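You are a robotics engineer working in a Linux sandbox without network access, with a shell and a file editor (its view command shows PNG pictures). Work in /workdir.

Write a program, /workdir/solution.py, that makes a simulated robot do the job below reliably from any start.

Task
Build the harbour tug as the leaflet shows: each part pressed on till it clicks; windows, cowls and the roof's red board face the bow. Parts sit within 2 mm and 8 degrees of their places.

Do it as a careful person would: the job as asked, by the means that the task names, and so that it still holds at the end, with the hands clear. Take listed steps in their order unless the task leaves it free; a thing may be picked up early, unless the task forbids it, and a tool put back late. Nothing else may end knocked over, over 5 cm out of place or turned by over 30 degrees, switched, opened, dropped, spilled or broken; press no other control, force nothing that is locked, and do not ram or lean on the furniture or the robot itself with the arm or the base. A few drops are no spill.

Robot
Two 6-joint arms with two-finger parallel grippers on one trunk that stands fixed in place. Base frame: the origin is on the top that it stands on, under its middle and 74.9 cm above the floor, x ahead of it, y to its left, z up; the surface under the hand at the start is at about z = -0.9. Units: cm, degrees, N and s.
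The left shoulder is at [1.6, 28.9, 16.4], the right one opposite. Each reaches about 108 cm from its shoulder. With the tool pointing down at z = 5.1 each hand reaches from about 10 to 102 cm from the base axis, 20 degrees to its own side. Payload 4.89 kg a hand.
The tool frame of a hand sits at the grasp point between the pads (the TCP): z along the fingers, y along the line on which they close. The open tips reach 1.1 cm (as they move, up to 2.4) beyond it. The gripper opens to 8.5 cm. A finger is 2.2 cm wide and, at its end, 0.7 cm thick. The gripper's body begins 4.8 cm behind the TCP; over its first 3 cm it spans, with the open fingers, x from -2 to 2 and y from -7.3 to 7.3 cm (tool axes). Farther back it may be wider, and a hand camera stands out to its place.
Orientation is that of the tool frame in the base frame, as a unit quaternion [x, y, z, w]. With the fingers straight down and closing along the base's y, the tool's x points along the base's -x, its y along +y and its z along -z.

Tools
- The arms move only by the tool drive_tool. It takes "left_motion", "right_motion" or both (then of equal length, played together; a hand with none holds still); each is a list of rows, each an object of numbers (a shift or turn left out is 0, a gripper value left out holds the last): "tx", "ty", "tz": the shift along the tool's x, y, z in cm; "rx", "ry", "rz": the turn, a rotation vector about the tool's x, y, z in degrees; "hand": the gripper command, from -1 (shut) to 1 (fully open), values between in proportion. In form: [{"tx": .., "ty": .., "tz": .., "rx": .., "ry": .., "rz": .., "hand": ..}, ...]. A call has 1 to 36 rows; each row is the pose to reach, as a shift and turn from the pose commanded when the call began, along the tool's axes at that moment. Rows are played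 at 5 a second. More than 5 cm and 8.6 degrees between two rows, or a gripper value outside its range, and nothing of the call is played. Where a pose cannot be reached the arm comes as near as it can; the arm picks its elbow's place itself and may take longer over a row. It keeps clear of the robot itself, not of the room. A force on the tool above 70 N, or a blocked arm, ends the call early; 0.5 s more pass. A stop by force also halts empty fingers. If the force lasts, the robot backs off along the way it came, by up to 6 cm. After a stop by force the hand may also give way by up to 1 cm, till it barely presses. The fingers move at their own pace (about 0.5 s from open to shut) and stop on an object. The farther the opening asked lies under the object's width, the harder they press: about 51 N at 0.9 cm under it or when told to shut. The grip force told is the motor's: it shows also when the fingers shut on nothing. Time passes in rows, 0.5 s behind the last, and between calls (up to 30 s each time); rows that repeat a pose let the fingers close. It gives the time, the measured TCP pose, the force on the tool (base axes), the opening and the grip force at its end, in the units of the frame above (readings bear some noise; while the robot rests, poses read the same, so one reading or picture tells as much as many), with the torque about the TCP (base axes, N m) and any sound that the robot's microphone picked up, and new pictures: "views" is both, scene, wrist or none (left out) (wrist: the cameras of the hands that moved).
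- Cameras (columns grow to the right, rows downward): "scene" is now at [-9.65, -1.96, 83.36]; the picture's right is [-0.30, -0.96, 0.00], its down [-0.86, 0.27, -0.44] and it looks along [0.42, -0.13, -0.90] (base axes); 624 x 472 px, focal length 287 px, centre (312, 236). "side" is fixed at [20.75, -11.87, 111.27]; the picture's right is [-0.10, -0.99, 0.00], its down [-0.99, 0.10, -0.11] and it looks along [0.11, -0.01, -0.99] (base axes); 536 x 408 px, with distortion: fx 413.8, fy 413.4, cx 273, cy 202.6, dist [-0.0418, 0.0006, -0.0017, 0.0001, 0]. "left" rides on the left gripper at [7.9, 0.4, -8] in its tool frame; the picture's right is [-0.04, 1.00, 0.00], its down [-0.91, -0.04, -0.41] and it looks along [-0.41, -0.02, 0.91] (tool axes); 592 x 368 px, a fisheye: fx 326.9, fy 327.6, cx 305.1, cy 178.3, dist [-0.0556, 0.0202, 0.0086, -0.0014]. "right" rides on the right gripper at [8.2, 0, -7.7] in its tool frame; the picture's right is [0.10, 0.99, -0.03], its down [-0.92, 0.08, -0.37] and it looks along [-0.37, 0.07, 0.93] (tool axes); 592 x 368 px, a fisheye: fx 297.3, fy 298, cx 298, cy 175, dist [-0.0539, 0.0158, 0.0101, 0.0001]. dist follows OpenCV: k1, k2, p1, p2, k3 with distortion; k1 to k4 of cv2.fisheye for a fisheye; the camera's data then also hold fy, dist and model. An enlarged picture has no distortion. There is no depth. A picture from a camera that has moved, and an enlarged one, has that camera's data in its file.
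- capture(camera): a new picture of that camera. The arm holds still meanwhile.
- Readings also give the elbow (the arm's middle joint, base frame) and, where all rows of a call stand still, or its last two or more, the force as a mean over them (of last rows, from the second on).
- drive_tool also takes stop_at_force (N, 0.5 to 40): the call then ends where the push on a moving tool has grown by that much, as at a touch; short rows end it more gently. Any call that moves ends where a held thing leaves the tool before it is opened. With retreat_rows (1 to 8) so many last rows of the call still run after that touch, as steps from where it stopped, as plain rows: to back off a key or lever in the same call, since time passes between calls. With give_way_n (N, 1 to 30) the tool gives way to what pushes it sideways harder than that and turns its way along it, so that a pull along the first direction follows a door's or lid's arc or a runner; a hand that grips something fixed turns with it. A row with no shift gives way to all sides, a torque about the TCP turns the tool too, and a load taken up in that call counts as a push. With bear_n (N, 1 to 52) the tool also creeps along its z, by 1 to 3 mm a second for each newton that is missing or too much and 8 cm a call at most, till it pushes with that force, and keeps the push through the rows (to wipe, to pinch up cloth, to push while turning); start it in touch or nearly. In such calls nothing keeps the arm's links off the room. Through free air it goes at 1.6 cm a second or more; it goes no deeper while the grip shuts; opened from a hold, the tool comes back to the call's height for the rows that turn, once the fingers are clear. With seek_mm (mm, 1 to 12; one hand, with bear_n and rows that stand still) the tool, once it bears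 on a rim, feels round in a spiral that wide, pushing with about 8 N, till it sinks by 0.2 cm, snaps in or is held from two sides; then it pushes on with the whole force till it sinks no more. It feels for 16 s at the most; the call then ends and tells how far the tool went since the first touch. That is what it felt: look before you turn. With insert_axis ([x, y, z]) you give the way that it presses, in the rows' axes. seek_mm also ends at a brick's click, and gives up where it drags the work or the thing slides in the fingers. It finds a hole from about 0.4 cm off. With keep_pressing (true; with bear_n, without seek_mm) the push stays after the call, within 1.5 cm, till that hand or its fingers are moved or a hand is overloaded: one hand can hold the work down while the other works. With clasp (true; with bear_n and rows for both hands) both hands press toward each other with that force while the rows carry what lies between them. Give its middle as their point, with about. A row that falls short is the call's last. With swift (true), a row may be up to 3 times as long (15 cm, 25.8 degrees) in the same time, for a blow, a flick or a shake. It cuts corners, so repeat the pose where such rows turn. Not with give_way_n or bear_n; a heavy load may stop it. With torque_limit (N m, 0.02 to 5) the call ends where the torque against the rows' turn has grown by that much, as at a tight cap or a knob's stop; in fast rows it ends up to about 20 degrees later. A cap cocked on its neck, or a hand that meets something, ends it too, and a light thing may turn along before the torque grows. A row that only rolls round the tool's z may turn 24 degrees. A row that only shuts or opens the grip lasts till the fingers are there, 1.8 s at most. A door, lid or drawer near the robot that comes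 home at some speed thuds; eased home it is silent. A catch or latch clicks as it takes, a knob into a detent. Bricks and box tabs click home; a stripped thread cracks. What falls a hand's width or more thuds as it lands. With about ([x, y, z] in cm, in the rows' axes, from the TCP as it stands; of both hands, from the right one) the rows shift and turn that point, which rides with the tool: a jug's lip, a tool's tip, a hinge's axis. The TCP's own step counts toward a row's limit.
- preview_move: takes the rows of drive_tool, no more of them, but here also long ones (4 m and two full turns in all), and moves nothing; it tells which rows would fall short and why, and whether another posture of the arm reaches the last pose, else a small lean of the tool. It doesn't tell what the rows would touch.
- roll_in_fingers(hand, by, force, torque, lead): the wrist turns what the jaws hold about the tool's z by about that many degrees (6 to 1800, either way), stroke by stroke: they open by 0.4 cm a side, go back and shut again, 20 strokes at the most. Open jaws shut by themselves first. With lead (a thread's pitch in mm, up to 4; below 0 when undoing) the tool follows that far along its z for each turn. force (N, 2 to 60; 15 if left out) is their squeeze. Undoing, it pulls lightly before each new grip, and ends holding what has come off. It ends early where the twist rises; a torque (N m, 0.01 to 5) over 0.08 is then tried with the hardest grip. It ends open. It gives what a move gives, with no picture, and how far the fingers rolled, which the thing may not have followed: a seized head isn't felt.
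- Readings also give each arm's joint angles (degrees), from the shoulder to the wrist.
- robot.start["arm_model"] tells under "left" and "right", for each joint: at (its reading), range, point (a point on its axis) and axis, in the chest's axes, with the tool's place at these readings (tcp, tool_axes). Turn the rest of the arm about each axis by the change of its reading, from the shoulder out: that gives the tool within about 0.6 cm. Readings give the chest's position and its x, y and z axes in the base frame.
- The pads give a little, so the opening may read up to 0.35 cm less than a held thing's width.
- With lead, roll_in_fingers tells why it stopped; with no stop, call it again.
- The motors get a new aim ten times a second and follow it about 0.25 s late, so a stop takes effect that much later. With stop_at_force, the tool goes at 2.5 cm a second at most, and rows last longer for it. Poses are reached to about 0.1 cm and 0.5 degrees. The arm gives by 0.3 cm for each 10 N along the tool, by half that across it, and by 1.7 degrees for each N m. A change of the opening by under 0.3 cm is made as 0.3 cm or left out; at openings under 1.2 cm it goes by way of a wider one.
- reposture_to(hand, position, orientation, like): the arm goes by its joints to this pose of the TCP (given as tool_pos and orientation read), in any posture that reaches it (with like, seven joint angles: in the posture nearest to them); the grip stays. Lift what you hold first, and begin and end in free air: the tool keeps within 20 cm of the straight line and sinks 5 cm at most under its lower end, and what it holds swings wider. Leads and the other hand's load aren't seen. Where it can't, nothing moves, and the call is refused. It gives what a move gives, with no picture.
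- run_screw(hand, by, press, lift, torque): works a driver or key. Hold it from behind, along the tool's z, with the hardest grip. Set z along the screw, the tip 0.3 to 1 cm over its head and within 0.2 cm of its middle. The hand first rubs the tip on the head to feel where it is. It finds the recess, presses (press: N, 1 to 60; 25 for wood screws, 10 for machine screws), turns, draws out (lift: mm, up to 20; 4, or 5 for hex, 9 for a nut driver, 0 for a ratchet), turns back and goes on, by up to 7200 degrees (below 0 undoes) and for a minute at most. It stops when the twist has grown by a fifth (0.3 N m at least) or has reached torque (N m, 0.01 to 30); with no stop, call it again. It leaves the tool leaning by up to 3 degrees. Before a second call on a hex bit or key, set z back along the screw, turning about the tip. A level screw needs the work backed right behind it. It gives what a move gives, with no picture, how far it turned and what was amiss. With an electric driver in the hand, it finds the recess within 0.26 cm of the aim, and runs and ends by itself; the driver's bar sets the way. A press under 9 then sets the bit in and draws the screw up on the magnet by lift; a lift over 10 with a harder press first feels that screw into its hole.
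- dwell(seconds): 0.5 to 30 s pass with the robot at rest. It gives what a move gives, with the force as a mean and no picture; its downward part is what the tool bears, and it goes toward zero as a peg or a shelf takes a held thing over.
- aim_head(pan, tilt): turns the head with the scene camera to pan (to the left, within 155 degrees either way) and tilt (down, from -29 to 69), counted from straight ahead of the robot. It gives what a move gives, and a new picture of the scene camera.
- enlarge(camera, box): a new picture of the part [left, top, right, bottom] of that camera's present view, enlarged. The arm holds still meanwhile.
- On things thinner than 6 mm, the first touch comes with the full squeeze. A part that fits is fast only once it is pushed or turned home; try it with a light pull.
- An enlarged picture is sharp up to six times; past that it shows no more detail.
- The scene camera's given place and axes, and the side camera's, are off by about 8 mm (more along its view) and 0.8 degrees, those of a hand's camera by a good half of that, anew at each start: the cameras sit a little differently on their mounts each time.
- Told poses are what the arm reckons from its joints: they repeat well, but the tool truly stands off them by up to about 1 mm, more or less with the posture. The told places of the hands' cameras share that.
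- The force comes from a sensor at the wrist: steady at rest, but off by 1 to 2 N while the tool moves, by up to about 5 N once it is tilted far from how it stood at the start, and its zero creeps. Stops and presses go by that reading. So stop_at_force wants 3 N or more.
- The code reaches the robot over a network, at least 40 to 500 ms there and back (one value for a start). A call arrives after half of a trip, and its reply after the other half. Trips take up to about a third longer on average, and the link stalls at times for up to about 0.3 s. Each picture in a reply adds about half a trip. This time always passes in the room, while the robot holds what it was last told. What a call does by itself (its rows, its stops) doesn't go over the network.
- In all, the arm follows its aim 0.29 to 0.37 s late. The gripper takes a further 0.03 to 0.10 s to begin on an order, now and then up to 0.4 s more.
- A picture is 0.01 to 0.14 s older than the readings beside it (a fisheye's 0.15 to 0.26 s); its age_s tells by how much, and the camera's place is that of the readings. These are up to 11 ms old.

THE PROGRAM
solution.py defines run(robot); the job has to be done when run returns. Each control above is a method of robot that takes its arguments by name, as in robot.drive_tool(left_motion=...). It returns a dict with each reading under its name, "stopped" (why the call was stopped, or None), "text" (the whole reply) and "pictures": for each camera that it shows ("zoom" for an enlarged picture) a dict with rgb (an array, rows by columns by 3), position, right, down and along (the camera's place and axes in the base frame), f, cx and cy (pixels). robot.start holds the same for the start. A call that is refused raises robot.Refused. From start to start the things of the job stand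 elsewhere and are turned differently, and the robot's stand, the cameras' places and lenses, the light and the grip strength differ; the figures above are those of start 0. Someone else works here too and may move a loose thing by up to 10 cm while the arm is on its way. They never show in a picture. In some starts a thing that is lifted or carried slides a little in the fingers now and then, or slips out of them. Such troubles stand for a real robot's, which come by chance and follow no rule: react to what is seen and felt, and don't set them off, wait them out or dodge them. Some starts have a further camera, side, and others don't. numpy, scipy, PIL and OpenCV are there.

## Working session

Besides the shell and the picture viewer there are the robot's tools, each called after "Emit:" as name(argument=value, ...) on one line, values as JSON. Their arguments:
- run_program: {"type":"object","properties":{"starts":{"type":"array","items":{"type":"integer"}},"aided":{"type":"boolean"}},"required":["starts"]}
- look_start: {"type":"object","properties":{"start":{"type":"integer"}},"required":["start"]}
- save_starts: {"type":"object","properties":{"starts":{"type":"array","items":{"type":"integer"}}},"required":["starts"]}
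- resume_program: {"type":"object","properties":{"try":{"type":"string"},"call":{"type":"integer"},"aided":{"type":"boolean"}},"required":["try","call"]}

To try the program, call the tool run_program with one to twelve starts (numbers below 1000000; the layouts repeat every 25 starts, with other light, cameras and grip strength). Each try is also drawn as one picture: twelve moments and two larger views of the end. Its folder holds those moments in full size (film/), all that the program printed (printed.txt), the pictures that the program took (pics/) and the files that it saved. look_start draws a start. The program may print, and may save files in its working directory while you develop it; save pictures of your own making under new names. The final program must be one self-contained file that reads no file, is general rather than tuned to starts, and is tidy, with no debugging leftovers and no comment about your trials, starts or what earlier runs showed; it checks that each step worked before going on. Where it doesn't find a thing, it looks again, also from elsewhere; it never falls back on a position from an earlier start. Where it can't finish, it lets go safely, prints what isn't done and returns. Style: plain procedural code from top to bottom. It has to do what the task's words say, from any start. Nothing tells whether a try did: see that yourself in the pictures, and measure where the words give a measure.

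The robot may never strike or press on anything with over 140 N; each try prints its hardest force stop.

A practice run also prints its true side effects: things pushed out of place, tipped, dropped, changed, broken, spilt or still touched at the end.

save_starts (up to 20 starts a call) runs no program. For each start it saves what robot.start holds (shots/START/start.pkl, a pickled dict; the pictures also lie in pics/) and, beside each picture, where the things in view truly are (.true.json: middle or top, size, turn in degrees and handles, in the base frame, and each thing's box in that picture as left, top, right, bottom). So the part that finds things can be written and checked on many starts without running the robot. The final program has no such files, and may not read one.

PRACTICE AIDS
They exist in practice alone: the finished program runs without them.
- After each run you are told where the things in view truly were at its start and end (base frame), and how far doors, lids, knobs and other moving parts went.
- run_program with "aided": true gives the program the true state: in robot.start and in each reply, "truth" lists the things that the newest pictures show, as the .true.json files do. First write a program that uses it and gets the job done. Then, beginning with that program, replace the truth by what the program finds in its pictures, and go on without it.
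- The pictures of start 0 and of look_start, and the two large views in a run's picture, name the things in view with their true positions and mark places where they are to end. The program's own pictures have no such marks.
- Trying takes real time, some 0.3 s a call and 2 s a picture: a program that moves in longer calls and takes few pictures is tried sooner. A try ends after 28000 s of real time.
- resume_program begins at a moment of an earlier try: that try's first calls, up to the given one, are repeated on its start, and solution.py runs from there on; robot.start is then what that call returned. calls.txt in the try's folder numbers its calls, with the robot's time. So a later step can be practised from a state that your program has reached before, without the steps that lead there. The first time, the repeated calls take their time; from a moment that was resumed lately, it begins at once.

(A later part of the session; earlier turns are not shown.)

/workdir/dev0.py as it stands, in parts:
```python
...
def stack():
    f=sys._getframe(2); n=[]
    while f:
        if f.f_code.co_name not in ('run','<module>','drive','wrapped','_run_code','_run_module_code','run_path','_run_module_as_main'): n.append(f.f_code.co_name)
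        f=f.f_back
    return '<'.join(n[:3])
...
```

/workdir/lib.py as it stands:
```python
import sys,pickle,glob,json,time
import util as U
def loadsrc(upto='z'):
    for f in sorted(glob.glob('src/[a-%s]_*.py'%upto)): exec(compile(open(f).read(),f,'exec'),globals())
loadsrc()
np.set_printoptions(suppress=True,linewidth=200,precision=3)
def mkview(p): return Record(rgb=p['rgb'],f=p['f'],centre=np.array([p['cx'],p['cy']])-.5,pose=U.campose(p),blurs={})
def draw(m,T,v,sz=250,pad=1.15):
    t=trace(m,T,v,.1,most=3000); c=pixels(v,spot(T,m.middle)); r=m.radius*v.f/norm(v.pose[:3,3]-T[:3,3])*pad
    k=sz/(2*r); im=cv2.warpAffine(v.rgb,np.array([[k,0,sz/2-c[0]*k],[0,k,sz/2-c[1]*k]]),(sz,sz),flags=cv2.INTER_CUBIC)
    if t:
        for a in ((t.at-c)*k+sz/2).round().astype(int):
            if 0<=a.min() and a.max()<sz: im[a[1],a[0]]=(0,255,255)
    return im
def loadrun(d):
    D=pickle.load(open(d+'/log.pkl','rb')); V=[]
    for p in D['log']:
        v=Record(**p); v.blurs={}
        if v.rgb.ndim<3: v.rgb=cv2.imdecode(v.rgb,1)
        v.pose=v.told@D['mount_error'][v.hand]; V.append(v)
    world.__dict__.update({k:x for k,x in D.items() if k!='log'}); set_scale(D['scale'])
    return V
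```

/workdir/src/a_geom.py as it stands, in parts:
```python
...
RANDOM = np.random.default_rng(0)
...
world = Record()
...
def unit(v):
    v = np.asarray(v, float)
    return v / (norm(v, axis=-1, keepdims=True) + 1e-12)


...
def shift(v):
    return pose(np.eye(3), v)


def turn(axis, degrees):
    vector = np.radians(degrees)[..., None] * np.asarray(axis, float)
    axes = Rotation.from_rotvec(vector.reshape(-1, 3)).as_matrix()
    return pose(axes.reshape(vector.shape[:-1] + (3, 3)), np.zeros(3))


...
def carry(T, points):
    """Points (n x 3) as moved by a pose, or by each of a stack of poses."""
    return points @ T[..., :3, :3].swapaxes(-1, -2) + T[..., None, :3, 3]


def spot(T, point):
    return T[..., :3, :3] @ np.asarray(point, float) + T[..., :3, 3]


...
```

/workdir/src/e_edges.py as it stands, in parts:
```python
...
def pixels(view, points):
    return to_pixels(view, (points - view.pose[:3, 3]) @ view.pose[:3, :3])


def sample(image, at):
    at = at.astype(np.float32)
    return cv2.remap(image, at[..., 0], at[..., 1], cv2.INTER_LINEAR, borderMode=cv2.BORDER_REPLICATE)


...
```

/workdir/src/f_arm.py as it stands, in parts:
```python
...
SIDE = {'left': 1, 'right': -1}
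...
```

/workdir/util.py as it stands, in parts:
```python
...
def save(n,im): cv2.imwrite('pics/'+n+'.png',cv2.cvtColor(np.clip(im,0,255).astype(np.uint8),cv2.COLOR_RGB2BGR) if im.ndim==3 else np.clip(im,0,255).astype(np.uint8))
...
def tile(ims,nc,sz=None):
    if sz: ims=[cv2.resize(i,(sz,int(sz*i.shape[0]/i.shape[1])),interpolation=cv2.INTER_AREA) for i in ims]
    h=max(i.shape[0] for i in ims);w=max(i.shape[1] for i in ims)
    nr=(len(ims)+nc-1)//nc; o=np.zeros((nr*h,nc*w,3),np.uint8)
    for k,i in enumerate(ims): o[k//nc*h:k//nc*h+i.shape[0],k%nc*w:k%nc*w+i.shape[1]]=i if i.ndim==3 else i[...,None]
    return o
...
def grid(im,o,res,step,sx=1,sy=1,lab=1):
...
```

Emit:
run_program(starts=[26,28,30,31,32,33,34,35])

```text
start 26: the program ran to its end; ended at 176 s after 77 calls; force stops 0; side effects: none; picture: runs/017_start26/film.png
truly, at the start (base frame, cm): deckhouse middle [43.4, 3.4, 1.9], turned 93.0 degrees; towing winch middle [44.9, 33.6, 1.8], turned 170.0 degrees; engine hatch middle [40.1, -8.0, 1.2], turned 19.0 degrees; lifeboat middle [55.7, 34.8, 0.5], turned 158.0 degrees; anchor windlass middle [22.1, -39.7, 0.3], turned 80.0 degrees; wheelhouse middle [25.3, -20.9, 1.9], turned -117.0 degrees; wheelhouse roof middle [32.0, -47.2, 0.3], turned -52.0 degrees; signal mast middle [39.6, 37.5, 0.8], turned 32.0 degrees; roof beacon middle [23.7, -32.1, 1.0], turned -57.0 degrees; smokestack middle [22.1, 34.0, 1.8], turned -85.0 degrees; smokestack crown middle [50.4, 51.2, 0.1], turned 98.0 degrees; bollard middle [17.1, 46.2, 0.1], turned 51.0 degrees; bollard middle [47.7, 29.4, 1.0], turned 26.0 degrees; bollard middle [42.2, -28.7, 1.0], turned -126.0 degrees; life raft middle [40.8, 21.7, 1.0], turned -62.0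 degrees; life raft middle [29.7, -38.6, 0.1], turned -58.0 degrees
truly, at the end (base frame, cm): deckhouse middle [43.4, 3.4, 1.9], turned 93.0 degrees; towing winch middle [44.9, 33.6, 1.8], turned 170.0 degrees; engine hatch middle [40.1, -8.0, 1.2], turned 19.0 degrees; lifeboat middle [55.7, 34.8, 0.5], turned 158.0 degrees; anchor windlass middle [22.1, -39.7, 0.3], turned 80.0 degrees; wheelhouse middle [25.3, -20.9, 1.9], turned -117.0 degrees; wheelhouse roof middle [32.0, -47.2, 0.3], turned -52.0 degrees; signal mast middle [39.6, 37.5, 0.8], turned 32.0 degrees; roof beacon middle [23.9, -32.0, 1.0], turned 17.0 degrees; smokestack middle [22.3, 34.0, 1.8], turned 0.0 degrees; smokestack crown middle [50.4, 51.2, 0.1], turned 98.0 degrees; bollard middle [17.1, 46.2, 0.1], turned 51.0 degrees; bollard middle [47.7, 29.4, 1.0], turned 26.0 degrees; bollard middle [42.2, -28.7, 1.0], turned -126.0 degrees; life raft middle [40.8, 21.7, 1.0], turned -62.0 degrees; life raft middle [29.7, -38.6, 0.1], turned -58.0 degrees

start 28: the program ran to its end; ended at 171 s after 76 calls; force stops 0; side effects: none; picture: runs/017_start28/film.png
truly, at the start (base frame, cm): deckhouse middle [43.0, -2.4, 2.2], turned 77.0 degrees; towing winch middle [48.7, 27.6, 2.0], turned 51.0 degrees; engine hatch middle [41.2, -14.3, 1.4], turned 91.0 degrees; lifeboat middle [54.2, 42.7, 0.8], turned 149.0 degrees; anchor windlass middle [47.8, -39.2, 0.6], turned -6.0 degrees; wheelhouse middle [34.5, -47.6, 1.9], turned 100.0 degrees; wheelhouse roof middle [21.5, -29.5, 1.3], turned -127.0 degrees; signal mast middle [39.3, 20.8, 1.0], turned -152.0 degrees; roof beacon middle [42.9, -48.2, 0.4], turned -179.0 degrees; smokestack middle [36.5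, 43.6, 1.2], turned -150.0 degrees; smokestack crown middle [35.0, 37.5, 1.2], turned -95.0 degrees; bollard middle [47.7, 16.5, 1.2], turned 44.0 degrees; bollard middle [30.1, 35.4, 1.2], turned -89.0 degrees; bollard middle [27.7, -40.6, 1.2], turned -24.0 degrees; life raft middle [25.5, 40.5, 1.2], turned -124.0 degrees; life raft middle [14.5, -24.8, 0.4], turned -127.0 degrees
truly, at the end (base frame, cm): deckhouse middle [43.0, -2.4, 2.2], turned 77.0 degrees; towing winch middle [48.7, 27.6, 2.0], turned 51.0 degrees; engine hatch middle [41.2, -14.3, 1.4], turned 91.0 degrees; lifeboat middle [54.2, 42.7, 0.8], turned 149.0 degrees; anchor windlass middle [47.8, -39.2, 0.6], turned -6.0 degrees; wheelhouse middle [34.5, -47.6, 1.9], turned 100.0 degrees; wheelhouse roof middle [21.5, -29.5, 1.3], turned -127.0 degrees; signal mast middle [39.3, 20.8, 1.0], turned -152.0 degrees; roof beacon middle [42.9, -48.2, 0.4], turned -179.0 degrees; smokestack middle [36.5, 43.6, 1.2], turned -150.0 degrees; smokestack crown middle [35.0, 37.5, 1.2], turned -95.0 degrees; bollard middle [47.7, 16.6, 1.2], turned 44.0 degrees; bollard middle [30.1, 35.4, 1.2], turned -89.0 degrees; bollard middle [27.7, -40.6, 1.2], turned -24.0 degrees; life raft middle [25.5, 40.5, 1.2], turned -124.0 degrees; life raft middle [14.5, -24.8, 0.4], turned -127.0 degrees

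start 30: the program ran to its end; ended at 162 s after 76 calls; force stops 0; side effects: none; picture: runs/017_start30/film.png
truly, at the start (base frame, cm): deckhouse middle [41.0, 6.3, 2.3], turned 78.0 degrees; towing winch middle [38.2, -8.5, 2.2], turned -74.0 degrees; engine hatch middle [28.9, 29.3, 1.6], turned 15.0 degrees; lifeboat middle [21.5, 44.8, 1.8], turned -59.0 degrees; anchor windlass middle [14.4, -30.8, 0.7], turned 80.0 degrees; wheelhouse middle [32.1, -41.5, 1.4], turned 176.0 degrees; wheelhouse roof middle [19.0, -24.6, 1.5], turned 45.0 degrees; signal mast middle [46.2, 40.9, 1.1], turned -32.0 degrees; roof beacon middle [41.0, -39.9, 0.5], turned 0.0 degrees; smokestack middle [35.7, 49.1, 1.2], turned 44.0 degrees; smokestack crown middle [36.3, 36.1, 1.3], turned -65.0 degrees; bollard middle [21.8, 38.1, 1.4], turned 136.0 degrees; bollard middle [38.2, 50.1, 0.5], turned 35.0 degrees; bollard middle [23.6, -43.2, 0.5], turned 164.0 degrees; life raft middle [19.7, 39.7, 1.4], turned -27.0 degrees; life raft middle [34.4, -20.3, 1.4], turned -124.0 degrees
truly, at the end (base frame, cm): deckhouse middle [41.0, 6.3, 2.3], turned 78.0 degrees; towing winch middle [38.2, -8.5, 2.2], turned -74.0 degrees; engine hatch middle [28.9, 29.3, 1.6], turned 15.0 degrees; lifeboat middle [21.5, 44.8, 1.8], turned -59.0 degrees; anchor windlass middle [14.4, -30.8, 0.7], turned 80.0 degrees; wheelhouse middle [32.1, -41.5, 1.4], turned 176.0 degrees; wheelhouse roof middle [19.0, -24.6, 1.5], turned 45.0 degrees; signal mast middle [46.2, 40.9, 1.1], turned -32.0 degrees; roof beacon middle [41.0, -39.9, 0.5], turned 0.0 degrees; smokestack middle [35.7, 49.1, 1.2], turned 44.0 degrees; smokestack crown middle [36.3, 36.1, 1.3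], turned -65.0 degrees; bollard middle [21.8, 38.1, 1.4], turned 136.0 degrees; bollard middle [38.2, 50.1, 0.5], turned 35.0 degrees; bollard middle [23.6, -43.2, 0.5], turned 164.0 degrees; life raft middle [19.7, 39.7, 1.4], turned -27.0 degrees; life raft middle [34.4, -20.3, 1.4], turned -124.0 degrees

start 31: the program ran to its end; ended at 206 s after 77 calls; force stops 0; side effects: none; picture: runs/017_start31/film.png
truly, at the start (base frame, cm): deckhouse middle [42.7, -1.5, 1.7], turned 80.0 degrees; towing winch middle [39.9, 30.9, 1.6], turned -17.0 degrees; engine hatch middle [43.7, -15.5, 1.0], turned 66.0 degrees; lifeboat middle [60.7, 30.6, 0.3], turned 110.0 degrees; anchor windlass middle [20.4, -31.4, 0.6], turned -178.0 degrees; wheelhouse middle [26.5, -41.2, 1.7], turned 54.0 degrees; wheelhouse roof middle [41.8, -48.6, 0.6], turned 26.0 degrees; signal mast middle [31.6, 19.9, 0.6], turned -28.0 degrees; roof beacon middle [19.0, -37.4, -0.1], turned 139.0 degrees; smokestack middle [37.5, 43.1, 0.7], turned -53.0 degrees; smokestack crown middle [22.8, 20.9, 0.7], turned 13.0 degrees; bollard middle [43.9, 16.5, 0.8], turned 42.0 degrees; bollard middle [36.9, -28.2, 0.8], turned -163.0 degrees; bollard middle [39.7, -30.3, 0.8], turned 11.0 degrees; life raft middle [28.3, 35.1, 0.8], turned -138.0 degrees; life raft middle [25.3, -50.7, -0.1], turned 98.0 degrees
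truly, at the end (base frame, cm): deckhouse middle [42.7, -1.5, 1.7], turned 80.0 degrees; towing winch middle [39.9, 30.9, 1.6], turned -17.0 degrees; engine hatch middle [43.7, -15.5, 1.0], turned 66.0 degrees; lifeboat middle [60.7, 30.6, 0.3], turned 110.0 degrees; anchor windlass middle [20.4, -31.4, 0.6], turned -178.0 degrees; wheelhouse middle [26.5, -41.2, 1.7], turned 54.0 degrees; wheelhouse roof middle [41.8, -48.6, 0.6], turned 26.0 degrees; signal mast middle [31.6, 19.9, 0.6], turned -28.0 degrees; roof beacon middle [19.0, -37.4, -0.1], turned 139.0 degrees; smokestack middle [37.5, 43.1, 0.7], turned -53.0 degrees; smokestack crown middle [22.8, 20.9, 0.7], turned 13.0 degrees; bollard middle [43.9, 16.5, 0.8], turned 42.0 degrees; bollard middle [36.9, -28.2, 0.8], turned -163.0 degrees; bollard middle [39.7, -30.3, 0.8], turned 11.0 degrees; life raft middle [28.3, 35.1, 0.8], turned -138.0 degrees; life raft middle [25.3, -50.7, -0.1], turned 98.0 degrees

start 32: the program ran to its end; ended at 187 s after 79 calls; force stops 0; side effects: none; picture: runs/017_start32/film.png
truly, at the start (base frame, cm): deckhouse middle [42.3, -9.8, 2.1], turned 85.0 degrees; towing winch middle [36.5, 17.2, 2.0], turned -22.0 degrees; engine hatch middle [42.7, -24.5, 1.4], turned 128.0 degrees; lifeboat middle [49.2, 15.7, 1.2], turned 136.0 degrees; anchor windlass middle [29.6, -37.3, 1.4], turned 115.0 degrees; wheelhouse middle [53.8, -43.4, 1.2], turned 93.0 degrees; wheelhouse roof middle [21.1, -43.7, 1.3], turned 10.0 degrees; signal mast middle [17.2, 34.1, 0.1], turned -3.0 degrees; roof beacon middle [46.4, -34.2, 1.2], turned -178.0 degrees; smokestack middle [14.8, 31.7, 1.0], turned -57.0 degrees; smokestack crown middle [34.0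, 31.2, 0.8], turned -35.0 degrees; bollard middle [21.8, 28.5, 1.2], turned -26.0 degrees; bollard middle [42.8, 28.4, 1.2], turned -46.0 degrees; bollard middle [22.3, -56.1, 0.3], turned 39.0 degrees; life raft middle [50.4, 23.1, 0.3], turned -52.0 degrees; life raft middle [44.6, -40.9, 1.2], turned -82.0 degrees
truly, at the end (base frame, cm): deckhouse middle [42.3, -9.8, 2.1], turned 85.0 degrees; towing winch middle [36.5, 17.2, 2.0], turned -22.0 degrees; engine hatch middle [42.7, -24.5, 1.4], turned 128.0 degrees; lifeboat middle [49.2, 15.7, 1.2], turned 136.0 degrees; anchor windlass middle [29.6, -37.3, 1.4], turned 115.0 degrees; wheelhouse middle [53.8, -43.4, 1.2], turned 93.0 degrees; wheelhouse roof middle [21.1, -43.7, 1.3], turned 10.0 degrees; signal mast middle [17.2, 34.1, 0.1], turned -3.0 degrees; roof beacon middle [46.4, -34.2, 1.2], turned -178.0 degrees; smokestack middle [14.8, 31.7, 1.0], turned -57.0 degrees; smokestack crown middle [34.0, 31.2, 0.8], turned -35.0 degrees; bollard middle [21.8, 28.5, 1.2], turned -26.0 degrees; bollard middle [42.8, 28.4, 1.2], turned -46.0 degrees; bollard middle [22.3, -56.1, 0.3], turned 39.0 degrees; life raft middle [50.4, 23.1, 0.3], turned -52.0 degrees; life raft middle [44.6, -40.9, 1.2], turned -82.0 degrees

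start 33: the program ran to its end; ended at 179 s after 77 calls; force stops 0; side effects: none; picture: runs/017_start33/film.png
truly, at the start (base frame, cm): deckhouse middle [41.8, 1.6, 2.3], turned 88.0 degrees; towing winch middle [40.2, 42.3, 2.2], turned 128.0 degrees; engine hatch middle [39.3, -11.7, 1.6], turned 6.0 degrees; lifeboat middle [23.7, 31.5, 1.8], turned 105.0 degrees; anchor windlass middle [42.8, -28.5, 1.6], turned -156.0 degrees; wheelhouse middle [19.2, -31.2, 2.3], turned 75.0 degrees; wheelhouse roof middle [25.7, -30.1, 1.5], turned 89.0 degrees; signal mast middle [28.6, 44.2, 1.0], turned 44.0 degrees; roof beacon middle [31.0, -41.9, 0.5], turned -109.0 degrees; smokestack middle [37.6, 50.5, 1.2], turned 137.0 degrees; smokestack crown middle [18.1, 38.1, 1.3], turned 70.0 degrees; bollard middle [19.0, 42.9, 1.4], turned -53.0 degrees; bollard middle [43.4, 47.8, 0.5], turned 180.0 degrees; bollard middle [46.2, -37.1, 1.4], turned -58.0 degrees; life raft middle [40.8, 12.4, 1.4], turned 124.0 degrees; life raft middle [26.6, -44.7, 0.5], turned -5.0 degrees
truly, at the end (base frame, cm): deckhouse middle [41.8, 1.6, 2.3], turned 88.0 degrees; towing winch middle [40.2, 42.3, 2.2], turned 128.0 degrees; engine hatch middle [39.3, -11.7, 1.6], turned 6.0 degrees; lifeboat middle [23.7, 31.5, 1.8], turned 105.0 degrees; anchor windlass middle [42.8, -28.5, 1.6], turned -156.0 degrees; wheelhouse middle [19.2, -31.2, 2.3], turned 75.0 degrees; wheelhouse roof middle [25.7, -30.1, 1.5], turned 89.0 degrees; signal mast middle [28.6, 44.2, 1.0], turned 44.0 degrees; roof beacon middle [31.0, -41.9, 0.5], turned -109.0 degrees; smokestack middle [37.6, 50.5, 1.2], turned 137.0 degrees; smokestack crown middle [18.1, 38.1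, 1.3], turned 70.0 degrees; bollard middle [19.0, 42.9, 1.4], turned -53.0 degrees; bollard middle [43.4, 47.8, 0.5], turned 180.0 degrees; bollard middle [46.2, -37.1, 1.4], turned -58.0 degrees; life raft middle [40.8, 12.4, 1.4], turned 124.0 degrees; life raft middle [26.6, -44.7, 0.5], turned -5.0 degrees

start 34: the program ran to its end; ended at 199 s after 80 calls; force stops 0; side effects: none; picture: runs/017_start34/film.png
truly, at the start (base frame, cm): deckhouse middle [42.4, -12.5, 1.8], turned 79.0 degrees; towing winch middle [41.7, 4.2, 1.7], turned 81.0 degrees; engine hatch middle [43.4, -25.7, 1.1], turned 164.0 degrees; lifeboat middle [35.7, 27.1, 1.3], turned -93.0 degrees; anchor windlass middle [36.2, -40.2, 1.1], turned -40.0 degrees; wheelhouse middle [47.2, -58.5, 1.5], turned -20.0 degrees; wheelhouse roof middle [50.5, -41.0, 0.6], turned -20.0 degrees; signal mast middle [50.5, 27.5, -0.2], turned 103.0 degrees; roof beacon middle [16.8, -16.5, 0.0], turned 128.0 degrees; smokestack middle [42.2, 0.1, 1.6], turned 45.0 degrees; smokestack crown middle [5.2, 24.6, -0.1], turned 45.0 degrees; bollard middle [20.5, 30.6, 0.0], turned 98.0 degrees; bollard middle [50.4, 18.8, 0.0], turned 31.0 degrees; bollard middle [22.0, -59.4, 0.0], turned 52.0 degrees; life raft middle [26.7, 25.2, 0.9], turned -140.0 degrees; life raft middle [20.7, -41.3, 0.9], turned 115.0 degrees
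truly, at the end (base frame, cm): deckhouse middle [42.4, -12.5, 1.8], turned 79.0 degrees; towing winch middle [41.7, 4.2, 1.7], turned 81.0 degrees; engine hatch middle [43.4, -25.7, 1.1], turned 164.0 degrees; lifeboat middle [35.7, 27.1, 1.3], turned -93.0 degrees; anchor windlass middle [36.2, -40.2, 1.1], turned -40.0 degrees; wheelhouse middle [47.2, -58.5, 1.5], turned -20.0 degrees; wheelhouse roof middle [50.5, -41.0, 0.6], turned -20.0 degrees; signal mast middle [50.5, 27.5, -0.2], turned 103.0 degrees; roof beacon middle [16.8, -16.5, 0.0], turned 128.0 degrees; smokestack middle [42.2, 0.1, 1.6], turned 45.0 degrees; smokestack crown middle [5.2, 24.6, -0.1], turned 45.0 degrees; bollard middle [20.5, 30.6, 0.0], turned 98.0 degrees; bollard middle [50.4, 18.8, 0.0], turned 31.0 degrees; bollard middle [22.0, -59.4, 0.0], turned 52.0 degrees; life raft middle [26.7, 25.2, 0.9], turned -140.0 degrees; life raft middle [20.7, -41.3, 0.9], turned 115.0 degrees

start 35: the program ran to its end; ended at 162 s after 77 calls; force stops 0; side effects: none; picture: runs/017_start35/film.png
truly, at the start (base frame, cm): deckhouse middle [45.6, 4.0, 2.1], turned 75.0 degrees; towing winch middle [36.4, 29.6, 2.0], turned 145.0 degrees; engine hatch middle [44.9, -8.4, 1.4], turned 117.0 degrees; lifeboat middle [47.6, 16.3, 1.6], turned 109.0 degrees; anchor windlass middle [49.5, -28.6, 0.5], turned 59.0 degrees; wheelhouse middle [38.4, -48.2, 1.3], turned 9.0 degrees; wheelhouse roof middle [20.3, -35.9, 1.2], turned -165.0 degrees; signal mast middle [37.4, 44.7, 0.8], turned 84.0 degrees; roof beacon middle [32.3, -40.0, 0.3], turned -153.0 degrees; smokestack middle [49.0, 50.4, 1.1], turned -17.0 degrees; smokestack crown middle [57.4, 27.2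, 0.2], turned 87.0 degrees; bollard middle [49.4, 46.0, 0.3], turned 72.0 degrees; bollard middle [43.5, 26.0, 1.2], turned 164.0 degrees; bollard middle [40.3, -24.8, 1.2], turned -146.0 degrees; life raft middle [20.0, 8.3, 0.3], turned -93.0 degrees; life raft middle [28.3, -27.9, 1.2], turned -33.0 degrees
truly, at the end (base frame, cm): deckhouse middle [45.6, 4.0, 2.1], turned 75.0 degrees; towing winch middle [36.4, 29.6, 2.0], turned 145.0 degrees; engine hatch middle [44.9, -8.4, 1.4], turned 117.0 degrees; lifeboat middle [47.6, 16.3, 1.6], turned 109.0 degrees; anchor windlass middle [49.5, -28.6, 0.5], turned 59.0 degrees; wheelhouse middle [38.4, -48.2, 1.3], turned 9.0 degrees; wheelhouse roof middle [20.3, -35.9, 1.2], turned -165.0 degrees; signal mast middle [37.4, 44.7, 0.8], turned 84.0 degrees; roof beacon middle [32.3, -40.0, 0.3], turned -153.0 degrees; smokestack middle [49.0, 50.4, 1.1], turned -17.0 degrees; smokestack crown middle [57.4, 27.2, 0.2], turned 87.0 degrees; bollard middle [49.4, 46.0, 0.3], turned 72.0 degrees; bollard middle [43.5, 26.0, 1.2], turned 164.0 degrees; bollard middle [40.3, -24.8, 1.2], turned -146.0 degrees; life raft middle [20.0, 8.3, 0.3], turned -93.0 degrees; life raft middle [28.3, -27.9, 1.2], turned -33.0 degrees
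```

```bash
cd /workdir && for d in runs/017_*; do echo $d; grep -E " fit" $d/out.txt | tail -12 | tr -d '\n' | tr -s ' ' | sed 's/ fit//g'; echo; grep adj $d/out.txt | tail -1 | cut -c1-90; grep -E "stopped|reach|no view" $d/out.txt | grep -v FORCE; done; cat > t6.py <<'EOF'
from lib import *
V=loadrun(sys.argv[1]); U.save('a',U.tile([v.rgb for v in V[13:]],6,230))
EOF
rm pics/a.png; python t6.py runs/017_start31
```

```text
runs/017_start26
 0.72 [-0.01 -0.02 -0.01] 0.74 [-0.04 -0.03 0.04] 0.88 [ 0.01 -0.05 0.08] 0.87 [-0.01 0.04 -0.03] 0.86 [-0.02 0. -0.07] 0.79 [ 0.04 0. -0.02] 0.74 [-0. 0.01 -0. ] 0.93 [-0.02 0.01 0. ] 0.86 [0.04 0.02 0.03] 0.89 [-0. -0.01 0.04] 0.84 [-0.01 0.03 0.01] 0.8 [0.03 0.01 0. ]
  adj [28.1   5.34  4.33] 0.9814 [-0.37  0.57  0.24] [ 0.05  0.32 -0.07] {'left': np.float
no view [  4.65 -38.78  -0.68]
runs/017_start28
 0.7 [-0.02 -0.02 0.03] 0.83 [ 0. -0.02 -0.01] 0.83 [0.04 0. 0.08] 0.9 [-0.04 -0.01 0.04] 0.83 [ 0.01 -0.03 0.02] 0.8 [ 0. -0.01 0.02] 0.74 [-0. 0. -0.04] 0.94 [ 0.02 0.01 -0.04] 0.85 [0.04 0.01 0.01] 0.92 [ 0.02 0.03 -0.07] 0.82 [-0.01 0. -0.02] 0.84 [-0.01 0.01 -0.01]
  adj [28.2  -2.37  4.67] 1.0058 [-1.05  0.22 -0.02] [ 0.33 -0.11  0.45] {'left': np.float
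no view [  3.16 -45.2    2.31]
runs/017_start30
 0.74 [-0.01 -0.02 0.02] 0.72 [-0. -0.03 0.02] 0.79 [-0.01 -0.01 -0. ] 0.94 [-0.03 0.01 -0.05] 0.82 [-0.02 -0.04 0.01] 0.74 [0.01 0.01 0.02] 0.69 [-0.01 0.01 0.01] 0.9 [0.01 0.01 0.01] 0.81 [-0. 0.02 0.02] 0.87 [0.04 0.02 0.08] 0.81 [ 0.01 0.01 -0.02] 0.81 [ 0.01 0.01 -0. ]
  adj [26.81  5.21  4.61] 0.9658 [-0.06 -0.12  0.1 ] [ 0.01 -0.66  0.03] {'left': np.float
no view [  5.51 -39.24  -0.4 ]
runs/017_start31
 0.69 [ 0.02 -0.01 0. ] 0.92 [ 0.02 -0.03 -0.03] 0.87 [ 0.02 -0.04 0.01] 0.73 [ 0.01 -0.04 0.02] 0.86 [ 0.02 -0.03 0. ] 0.8 [-0.01 -0.04 0.01] 0.72 [-0.04 0.03 0. ] 0.92 [0.02 0.04 0.01] 0.83 [-0. 0.02 -0.01] 0.75 [-0.06 0.04 0. ] 0.92 [-0.01 0.04 0. ] 0.83 [-0.01 0.02 -0.01]
  adj [29.44 -3.64  4.03] 0.9576 [-0.1   0.21 -0.65] [ 0.05 -0.07  0.22] {'left': np.float
no view [ 7.26 41.55 -0.59]
runs/017_start32
 0.77 [-0.03 -0.01 -0. ] 0.91 [-0.03 0. -0. ] 0.84 [-0.02 -0. -0. ] 0.94 [-0.03 -0.01 -0. ] 0.92 [-0.01 -0.01 -0.03] 0.82 [-0.04 -0.02 -0.02] 0.67 [0.01 0.02 0.04] 0.8 [ 0.04 -0.01 0.01] 0.82 [ 0.02 -0. 0.01] 0.7 [0.02 0.02 0.01] 0.78 [0.04 0.01 0.02] 0.78 [-0. -0. 0.01]
  adj [ 28.87 -11.54   4.45] 0.9569 [ 0.49 -0.01  0.01] [-0.37  0.22 -0.25] {'left': np.fl
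runs/017_start33
 0.68 [-0.02 0.01 -0.02] 0.82 [ 0.02 -0.01 -0.01] 0.79 [-0.01 0.01 0.01] 0.85 [0.02 0.01 0.01] 0.8 [ 0. 0. -0.02] 0.84 [-0.03 0.01 -0.04] 0.63 [-0.01 -0.02 -0. ] 0.83 [ 0.01 -0. 0.02] 0.79 [-0. -0.02 0.02] 0.86 [ 0.02 -0.01 0.06] 0.86 [-0.01 0.02 0.02] 0.75 [ 0.02 -0.02 -0.04]
  adj [26.96  2.22  4.8 ] 1.0152 [-0.57 -0.16  0.27] [-0.23  0.09 -0.24] {'left': np.float
no view [  7.96 -43.29   1.73]
runs/017_start34
 0.73 [-0.01 0. 0.03] 0.9 [-0.01 0.01 -0.01] 0.87 [-0.02 -0.03 -0.01] 0.93 [-0.04 -0.01 0.02] 0.91 [-0.02 -0. -0.01] 0.8 [-0.05 0.02 0.01] 0.69 [0.02 0.01 0.03] 0.73 [-0.01 -0.01 -0.02] 0.81 [ 0.05 -0.03 0.01] 0.9 [ 0.03 0.02 -0. ] 0.8 [ 0.01 -0.01 -0.01] 0.8 [ 0.04 0.02 -0. ]
  adj [ 27.6  -13.91   4.3 ] 1.0104 [-0.14 -0.01 -0.23] [0.25 0.18 0.1 ] {'left': np.float
runs/017_start35
 0.71 [0.02 0.02 0.03] 0.88 [ 0.02 0.01 -0.03] 0.84 [ 0.01 -0.01 0. ] 0.84 [ 0.05 0.05 -0.07] 0.85 [-0. -0.02 -0.05] 0.81 [ 0.05 0.04 -0.01] 0.75 [-0.03 -0.01 0.09] 0.92 [-0.03 -0.01 -0.02] 0.84 [0.01 0. 0.04] 0.92 [-0.06 0.03 0.02] 0.86 [-0.03 -0.03 0.02] 0.77 [-0.01 -0.01 0.06]
  adj [30.85  4.73  4.52] 1.0018 [-0.3   0.14 -0.47] [-0.13  0.25 -0.03] {'left': np.float
```

View /workdir/pics/a.png

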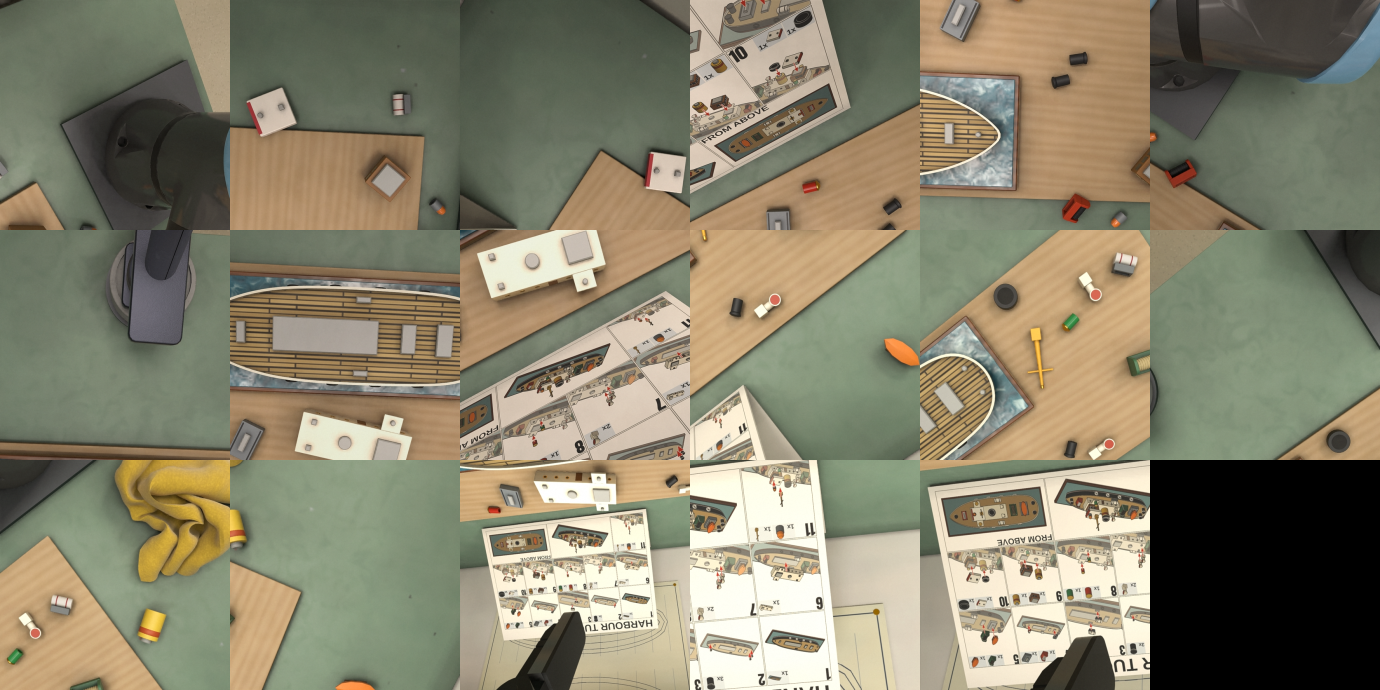

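```bash
cd /workdir && cat > t7.py <<'EOF'
from lib import *
ds=['runs/016_start0']+[f'runs/015_start{s}' for s in(2,4,20)]+sorted(glob.glob('runs/017_*'))
sift=cv2.SIFT_create(); ref=None; ims=[]
for d in ds:
    V=loadrun(d); v=V[-1] if '015' in d else V[-3]
    im=cv2.resize(v.rgb[::-1,::-1],None,fx=2,fy=2,interpolation=cv2.INTER_CUBIC)
    if ref is None:
        a,b=np.meshgrid(np.arange(880)/20,np.arange(600)/20); Pp=np.array([54,11,-.9])+a[...,None]*[0,-1,0]+(30-b)[...,None]*unit([16,0,25.4])
        ref=sample(v.rgb,pixels(v,Pp)); k0,d0=sift.detectAndCompute(ref,None)
    k,dd=sift.detectAndCompute(im,None); m=[a for a,b in cv2.BFMatcher().knnMatch(dd,d0,k=2) if a.distance<.7*b.distance]
    H,inl=cv2.findHomography(np.float32([k[a.queryIdx].pt for a in m]),np.float32([k0[a.trainIdx].pt for a in m]),cv2.RANSAC,3)
    w=cv2.warpPerspective(im,H,(880,600)); ims.append(w[60:])
U.save('a',U.tile(ims,3,480))
EOF
rm pics/a.png; python t7.py
```

```text
(no output)
```

View /workdir/pics/a.png

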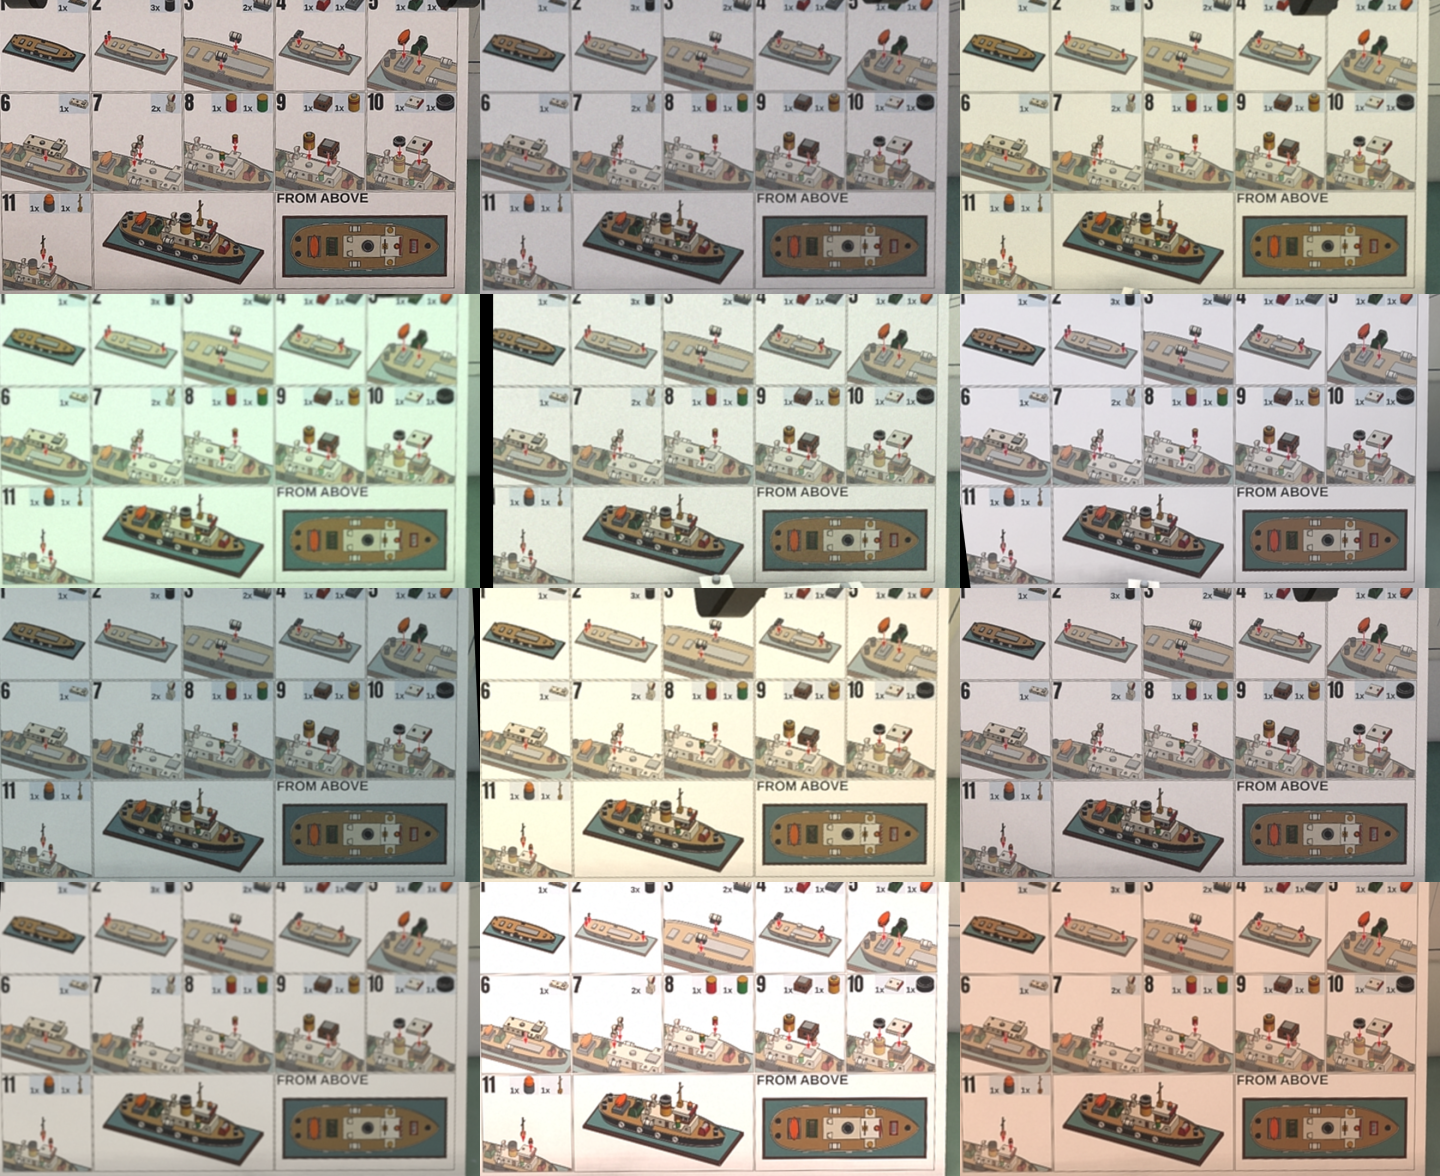

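```bash
cd /workdir && cat > t8.py <<'EOF'
from lib import *
ds=['runs/016_start0']+sorted(glob.glob('runs/017_*'))
def col(v,P):
    at=pixels(v,P); ok=((at>5)&(at<585)).all(1)
    if ok.sum()<20: return None
    return np.median(sample(v.rgb,at[ok][None])[0],0)
def ch(c): l=np.log(c+4); return np.array([l[0]-l[1],l[2]-l[1],l[1]])
np.set_printoptions(precision=2)
for d in ds:
    V=loadrun(d); g=lambda a,b,z:carry(world.hull,np.c_[RANDOM.uniform(a,b,(3000,2)),np.full(3000,z)])
    S=dict(peg=g((-3,-1.5),(7,1.5),.59),wood=np.r_[g((-38,-6),(-23,18),-4.1),g((23,-6),(38,18),-4.1)],table=np.r_[g((-56,8),(-44,36),-5),g((44,-6),(56,36),-5),g((-12,-20),(12,-11),-5)])
    for h in SIDE:
        C={k:np.array([ch(c) for c in (col(v,P) for v in V[1:-3] if v.hand==h) if c is not None]) for k,P in S.items()}
        p=np.median(C['peg'],0)
        print(d[-2:],h[0],'peg',p,C['peg'].std(0),'wood',np.median(C['wood'],0)-p,C['wood'].std(0),'table',np.median(C['table'],0)-p,C['table'].std(0))
EOF
python t8.py
```

```text
t0 l peg [0.02 0.02 5.17] [0.   0.   0.07] wood [ 0.15 -0.25 -0.14] [0.   0.01 0.06] table [-0.13 -0.09 -0.33] [0.01 0.   0.03]
t0 r peg [ 0.04 -0.01  5.19] [0.   0.   0.08] wood [ 0.15 -0.27 -0.27] [0.01 0.01 0.12] table [-0.13 -0.09 -0.3 ] [0.01 0.01 0.14]
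26 l peg [-0.06 -0.03  5.3 ] [0.   0.   0.07] wood [ 0.17 -0.24  0.  ] [0.   0.   0.07] table [-0.12 -0.06 -0.31] [0.01 0.01 0.05]
26 r peg [-0.07 -0.03  5.25] [0.   0.   0.06] wood [ 0.17 -0.25 -0.05] [0.01 0.01 0.07] table [-0.13 -0.06 -0.41] [0.01 0.01 0.11]
28 l peg [-0.03  0.05  5.03] [0.   0.   0.06] wood [ 0.16 -0.27  0.17] [0.   0.01 0.06] table [-0.13 -0.07 -0.07] [0.01 0.   0.06]
28 r peg [-0.01  0.07  4.93] [0.   0.   0.09] wood [ 0.15 -0.28  0.13] [0.01 0.01 0.04] table [-0.13 -0.06 -0.16] [0.01 0.01 0.14]
30 l peg [-0.09  0.03  5.2 ] [0.   0.   0.03] wood [ 0.15 -0.2  -0.09] [0.01 0.01 0.05] table [-0.11 -0.1  -0.49] [0.01 0.01 0.07]
30 r peg [-0.04 -0.04  5.2 ] [0.   0.   0.08] wood [ 0.15 -0.19 -0.06] [0.01 0.01 0.05] table [-0.11 -0.1  -0.55] [0.01 0.01 0.09]
31 l peg [ 0.02 -0.07  5.27] [0.   0.   0.06] wood [ 0.17 -0.23 -0.15] [0.   0.01 0.03] table [-0.13 -0.12 -0.24] [0.01 0.01 0.08]
31 r peg [ 0.05 -0.05  5.16] [0.   0.   0.07] wood [ 0.16 -0.25 -0.21] [0.01 0.01 0.06] table [-0.14 -0.11 -0.31] [0.01 0.01 0.12]
32 l peg [0.01 0.03 5.12] [0.   0.   0.07] wood [ 0.15 -0.21 -0.11] [0.01 0.01 0.05] table [-0.2  -0.05 -0.57] [0.01 0.01 0.09]
32 r peg [-0.01  0.05  5.11] [0.  0.  0.1] wood [ 0.15 -0.22 -0.24] [0.   0.   0.03] table [-0.19 -0.05 -0.51] [0.01 0.01 0.13]
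33 l peg [-0.01  0.01  5.15] [0.   0.   0.03] wood [ 0.12 -0.31  0.02] [0.01 0.01 0.06] table [-0.11 -0.1  -0.33] [0.01 0.01 0.07]
33 r peg [ 0.03 -0.01  5.19] [0.01 0.   0.08] wood [ 0.13 -0.32  0.  ] [0.   0.01 0.04] table [-0.1  -0.11 -0.39] [0.   0.01 0.1 ]
34 l peg [0.04 0.01 5.1 ] [0.   0.   0.05] wood [ 0.17 -0.34  0.05] [0.01 0.01 0.06] table [-0.13 -0.13 -0.11] [0.01 0.01 0.08]
34 r peg [ 0.06 -0.01  4.99] [0.   0.   0.06] wood [ 0.17 -0.38 -0.08] [0.01 0.01 0.11] table [-0.13 -0.12 -0.12] [0.01 0.01 0.11]
35 l peg [ 0.12 -0.08  5.23] [0.   0.   0.04] wood [ 0.15 -0.28 -0.14] [0.   0.01 0.05] table [-0.14 -0.04 -0.39] [0.03 0.02 0.08]
35 r peg [ 0.07 -0.07  5.16] [0.   0.   0.11] wood [ 0.16 -0.29 -0.12] [0.01 0.01 0.02] table [-0.14 -0.05 -0.44] [0.02 0.01 0.08]
```

```bash
cd /workdir && cat > t9.py <<'EOF'
from lib import *
ims=[]
for d in ['runs/017_start%d'%s for s in (26,31,34,35)]:
    V=loadrun(d); bench=shift(world.hull[:3,3])@turn(Z,np.degrees(np.arctan(world.hull[1,1]/world.hull[0,1])))
    for y in (22,-22):
        t=spot(bench,(25,y,-5)); v=min(V[13:-3],key=lambda v:norm(v.target-t))
        a,b=np.meshgrid(np.arange(300)/10,np.arange(280)/10); P=np.stack([40-b,y+15-a,0*a-4.1*world.scale-.9],-1)
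        ims.append(U.grid(sample(v.rgb,pixels(v,carry(bench,P))),(y+15,40),10,5,-1,-1))
U.save('a',U.tile(ims,4))
EOF
rm pics/a.png; python t9.py
```

```text
(no output)
```

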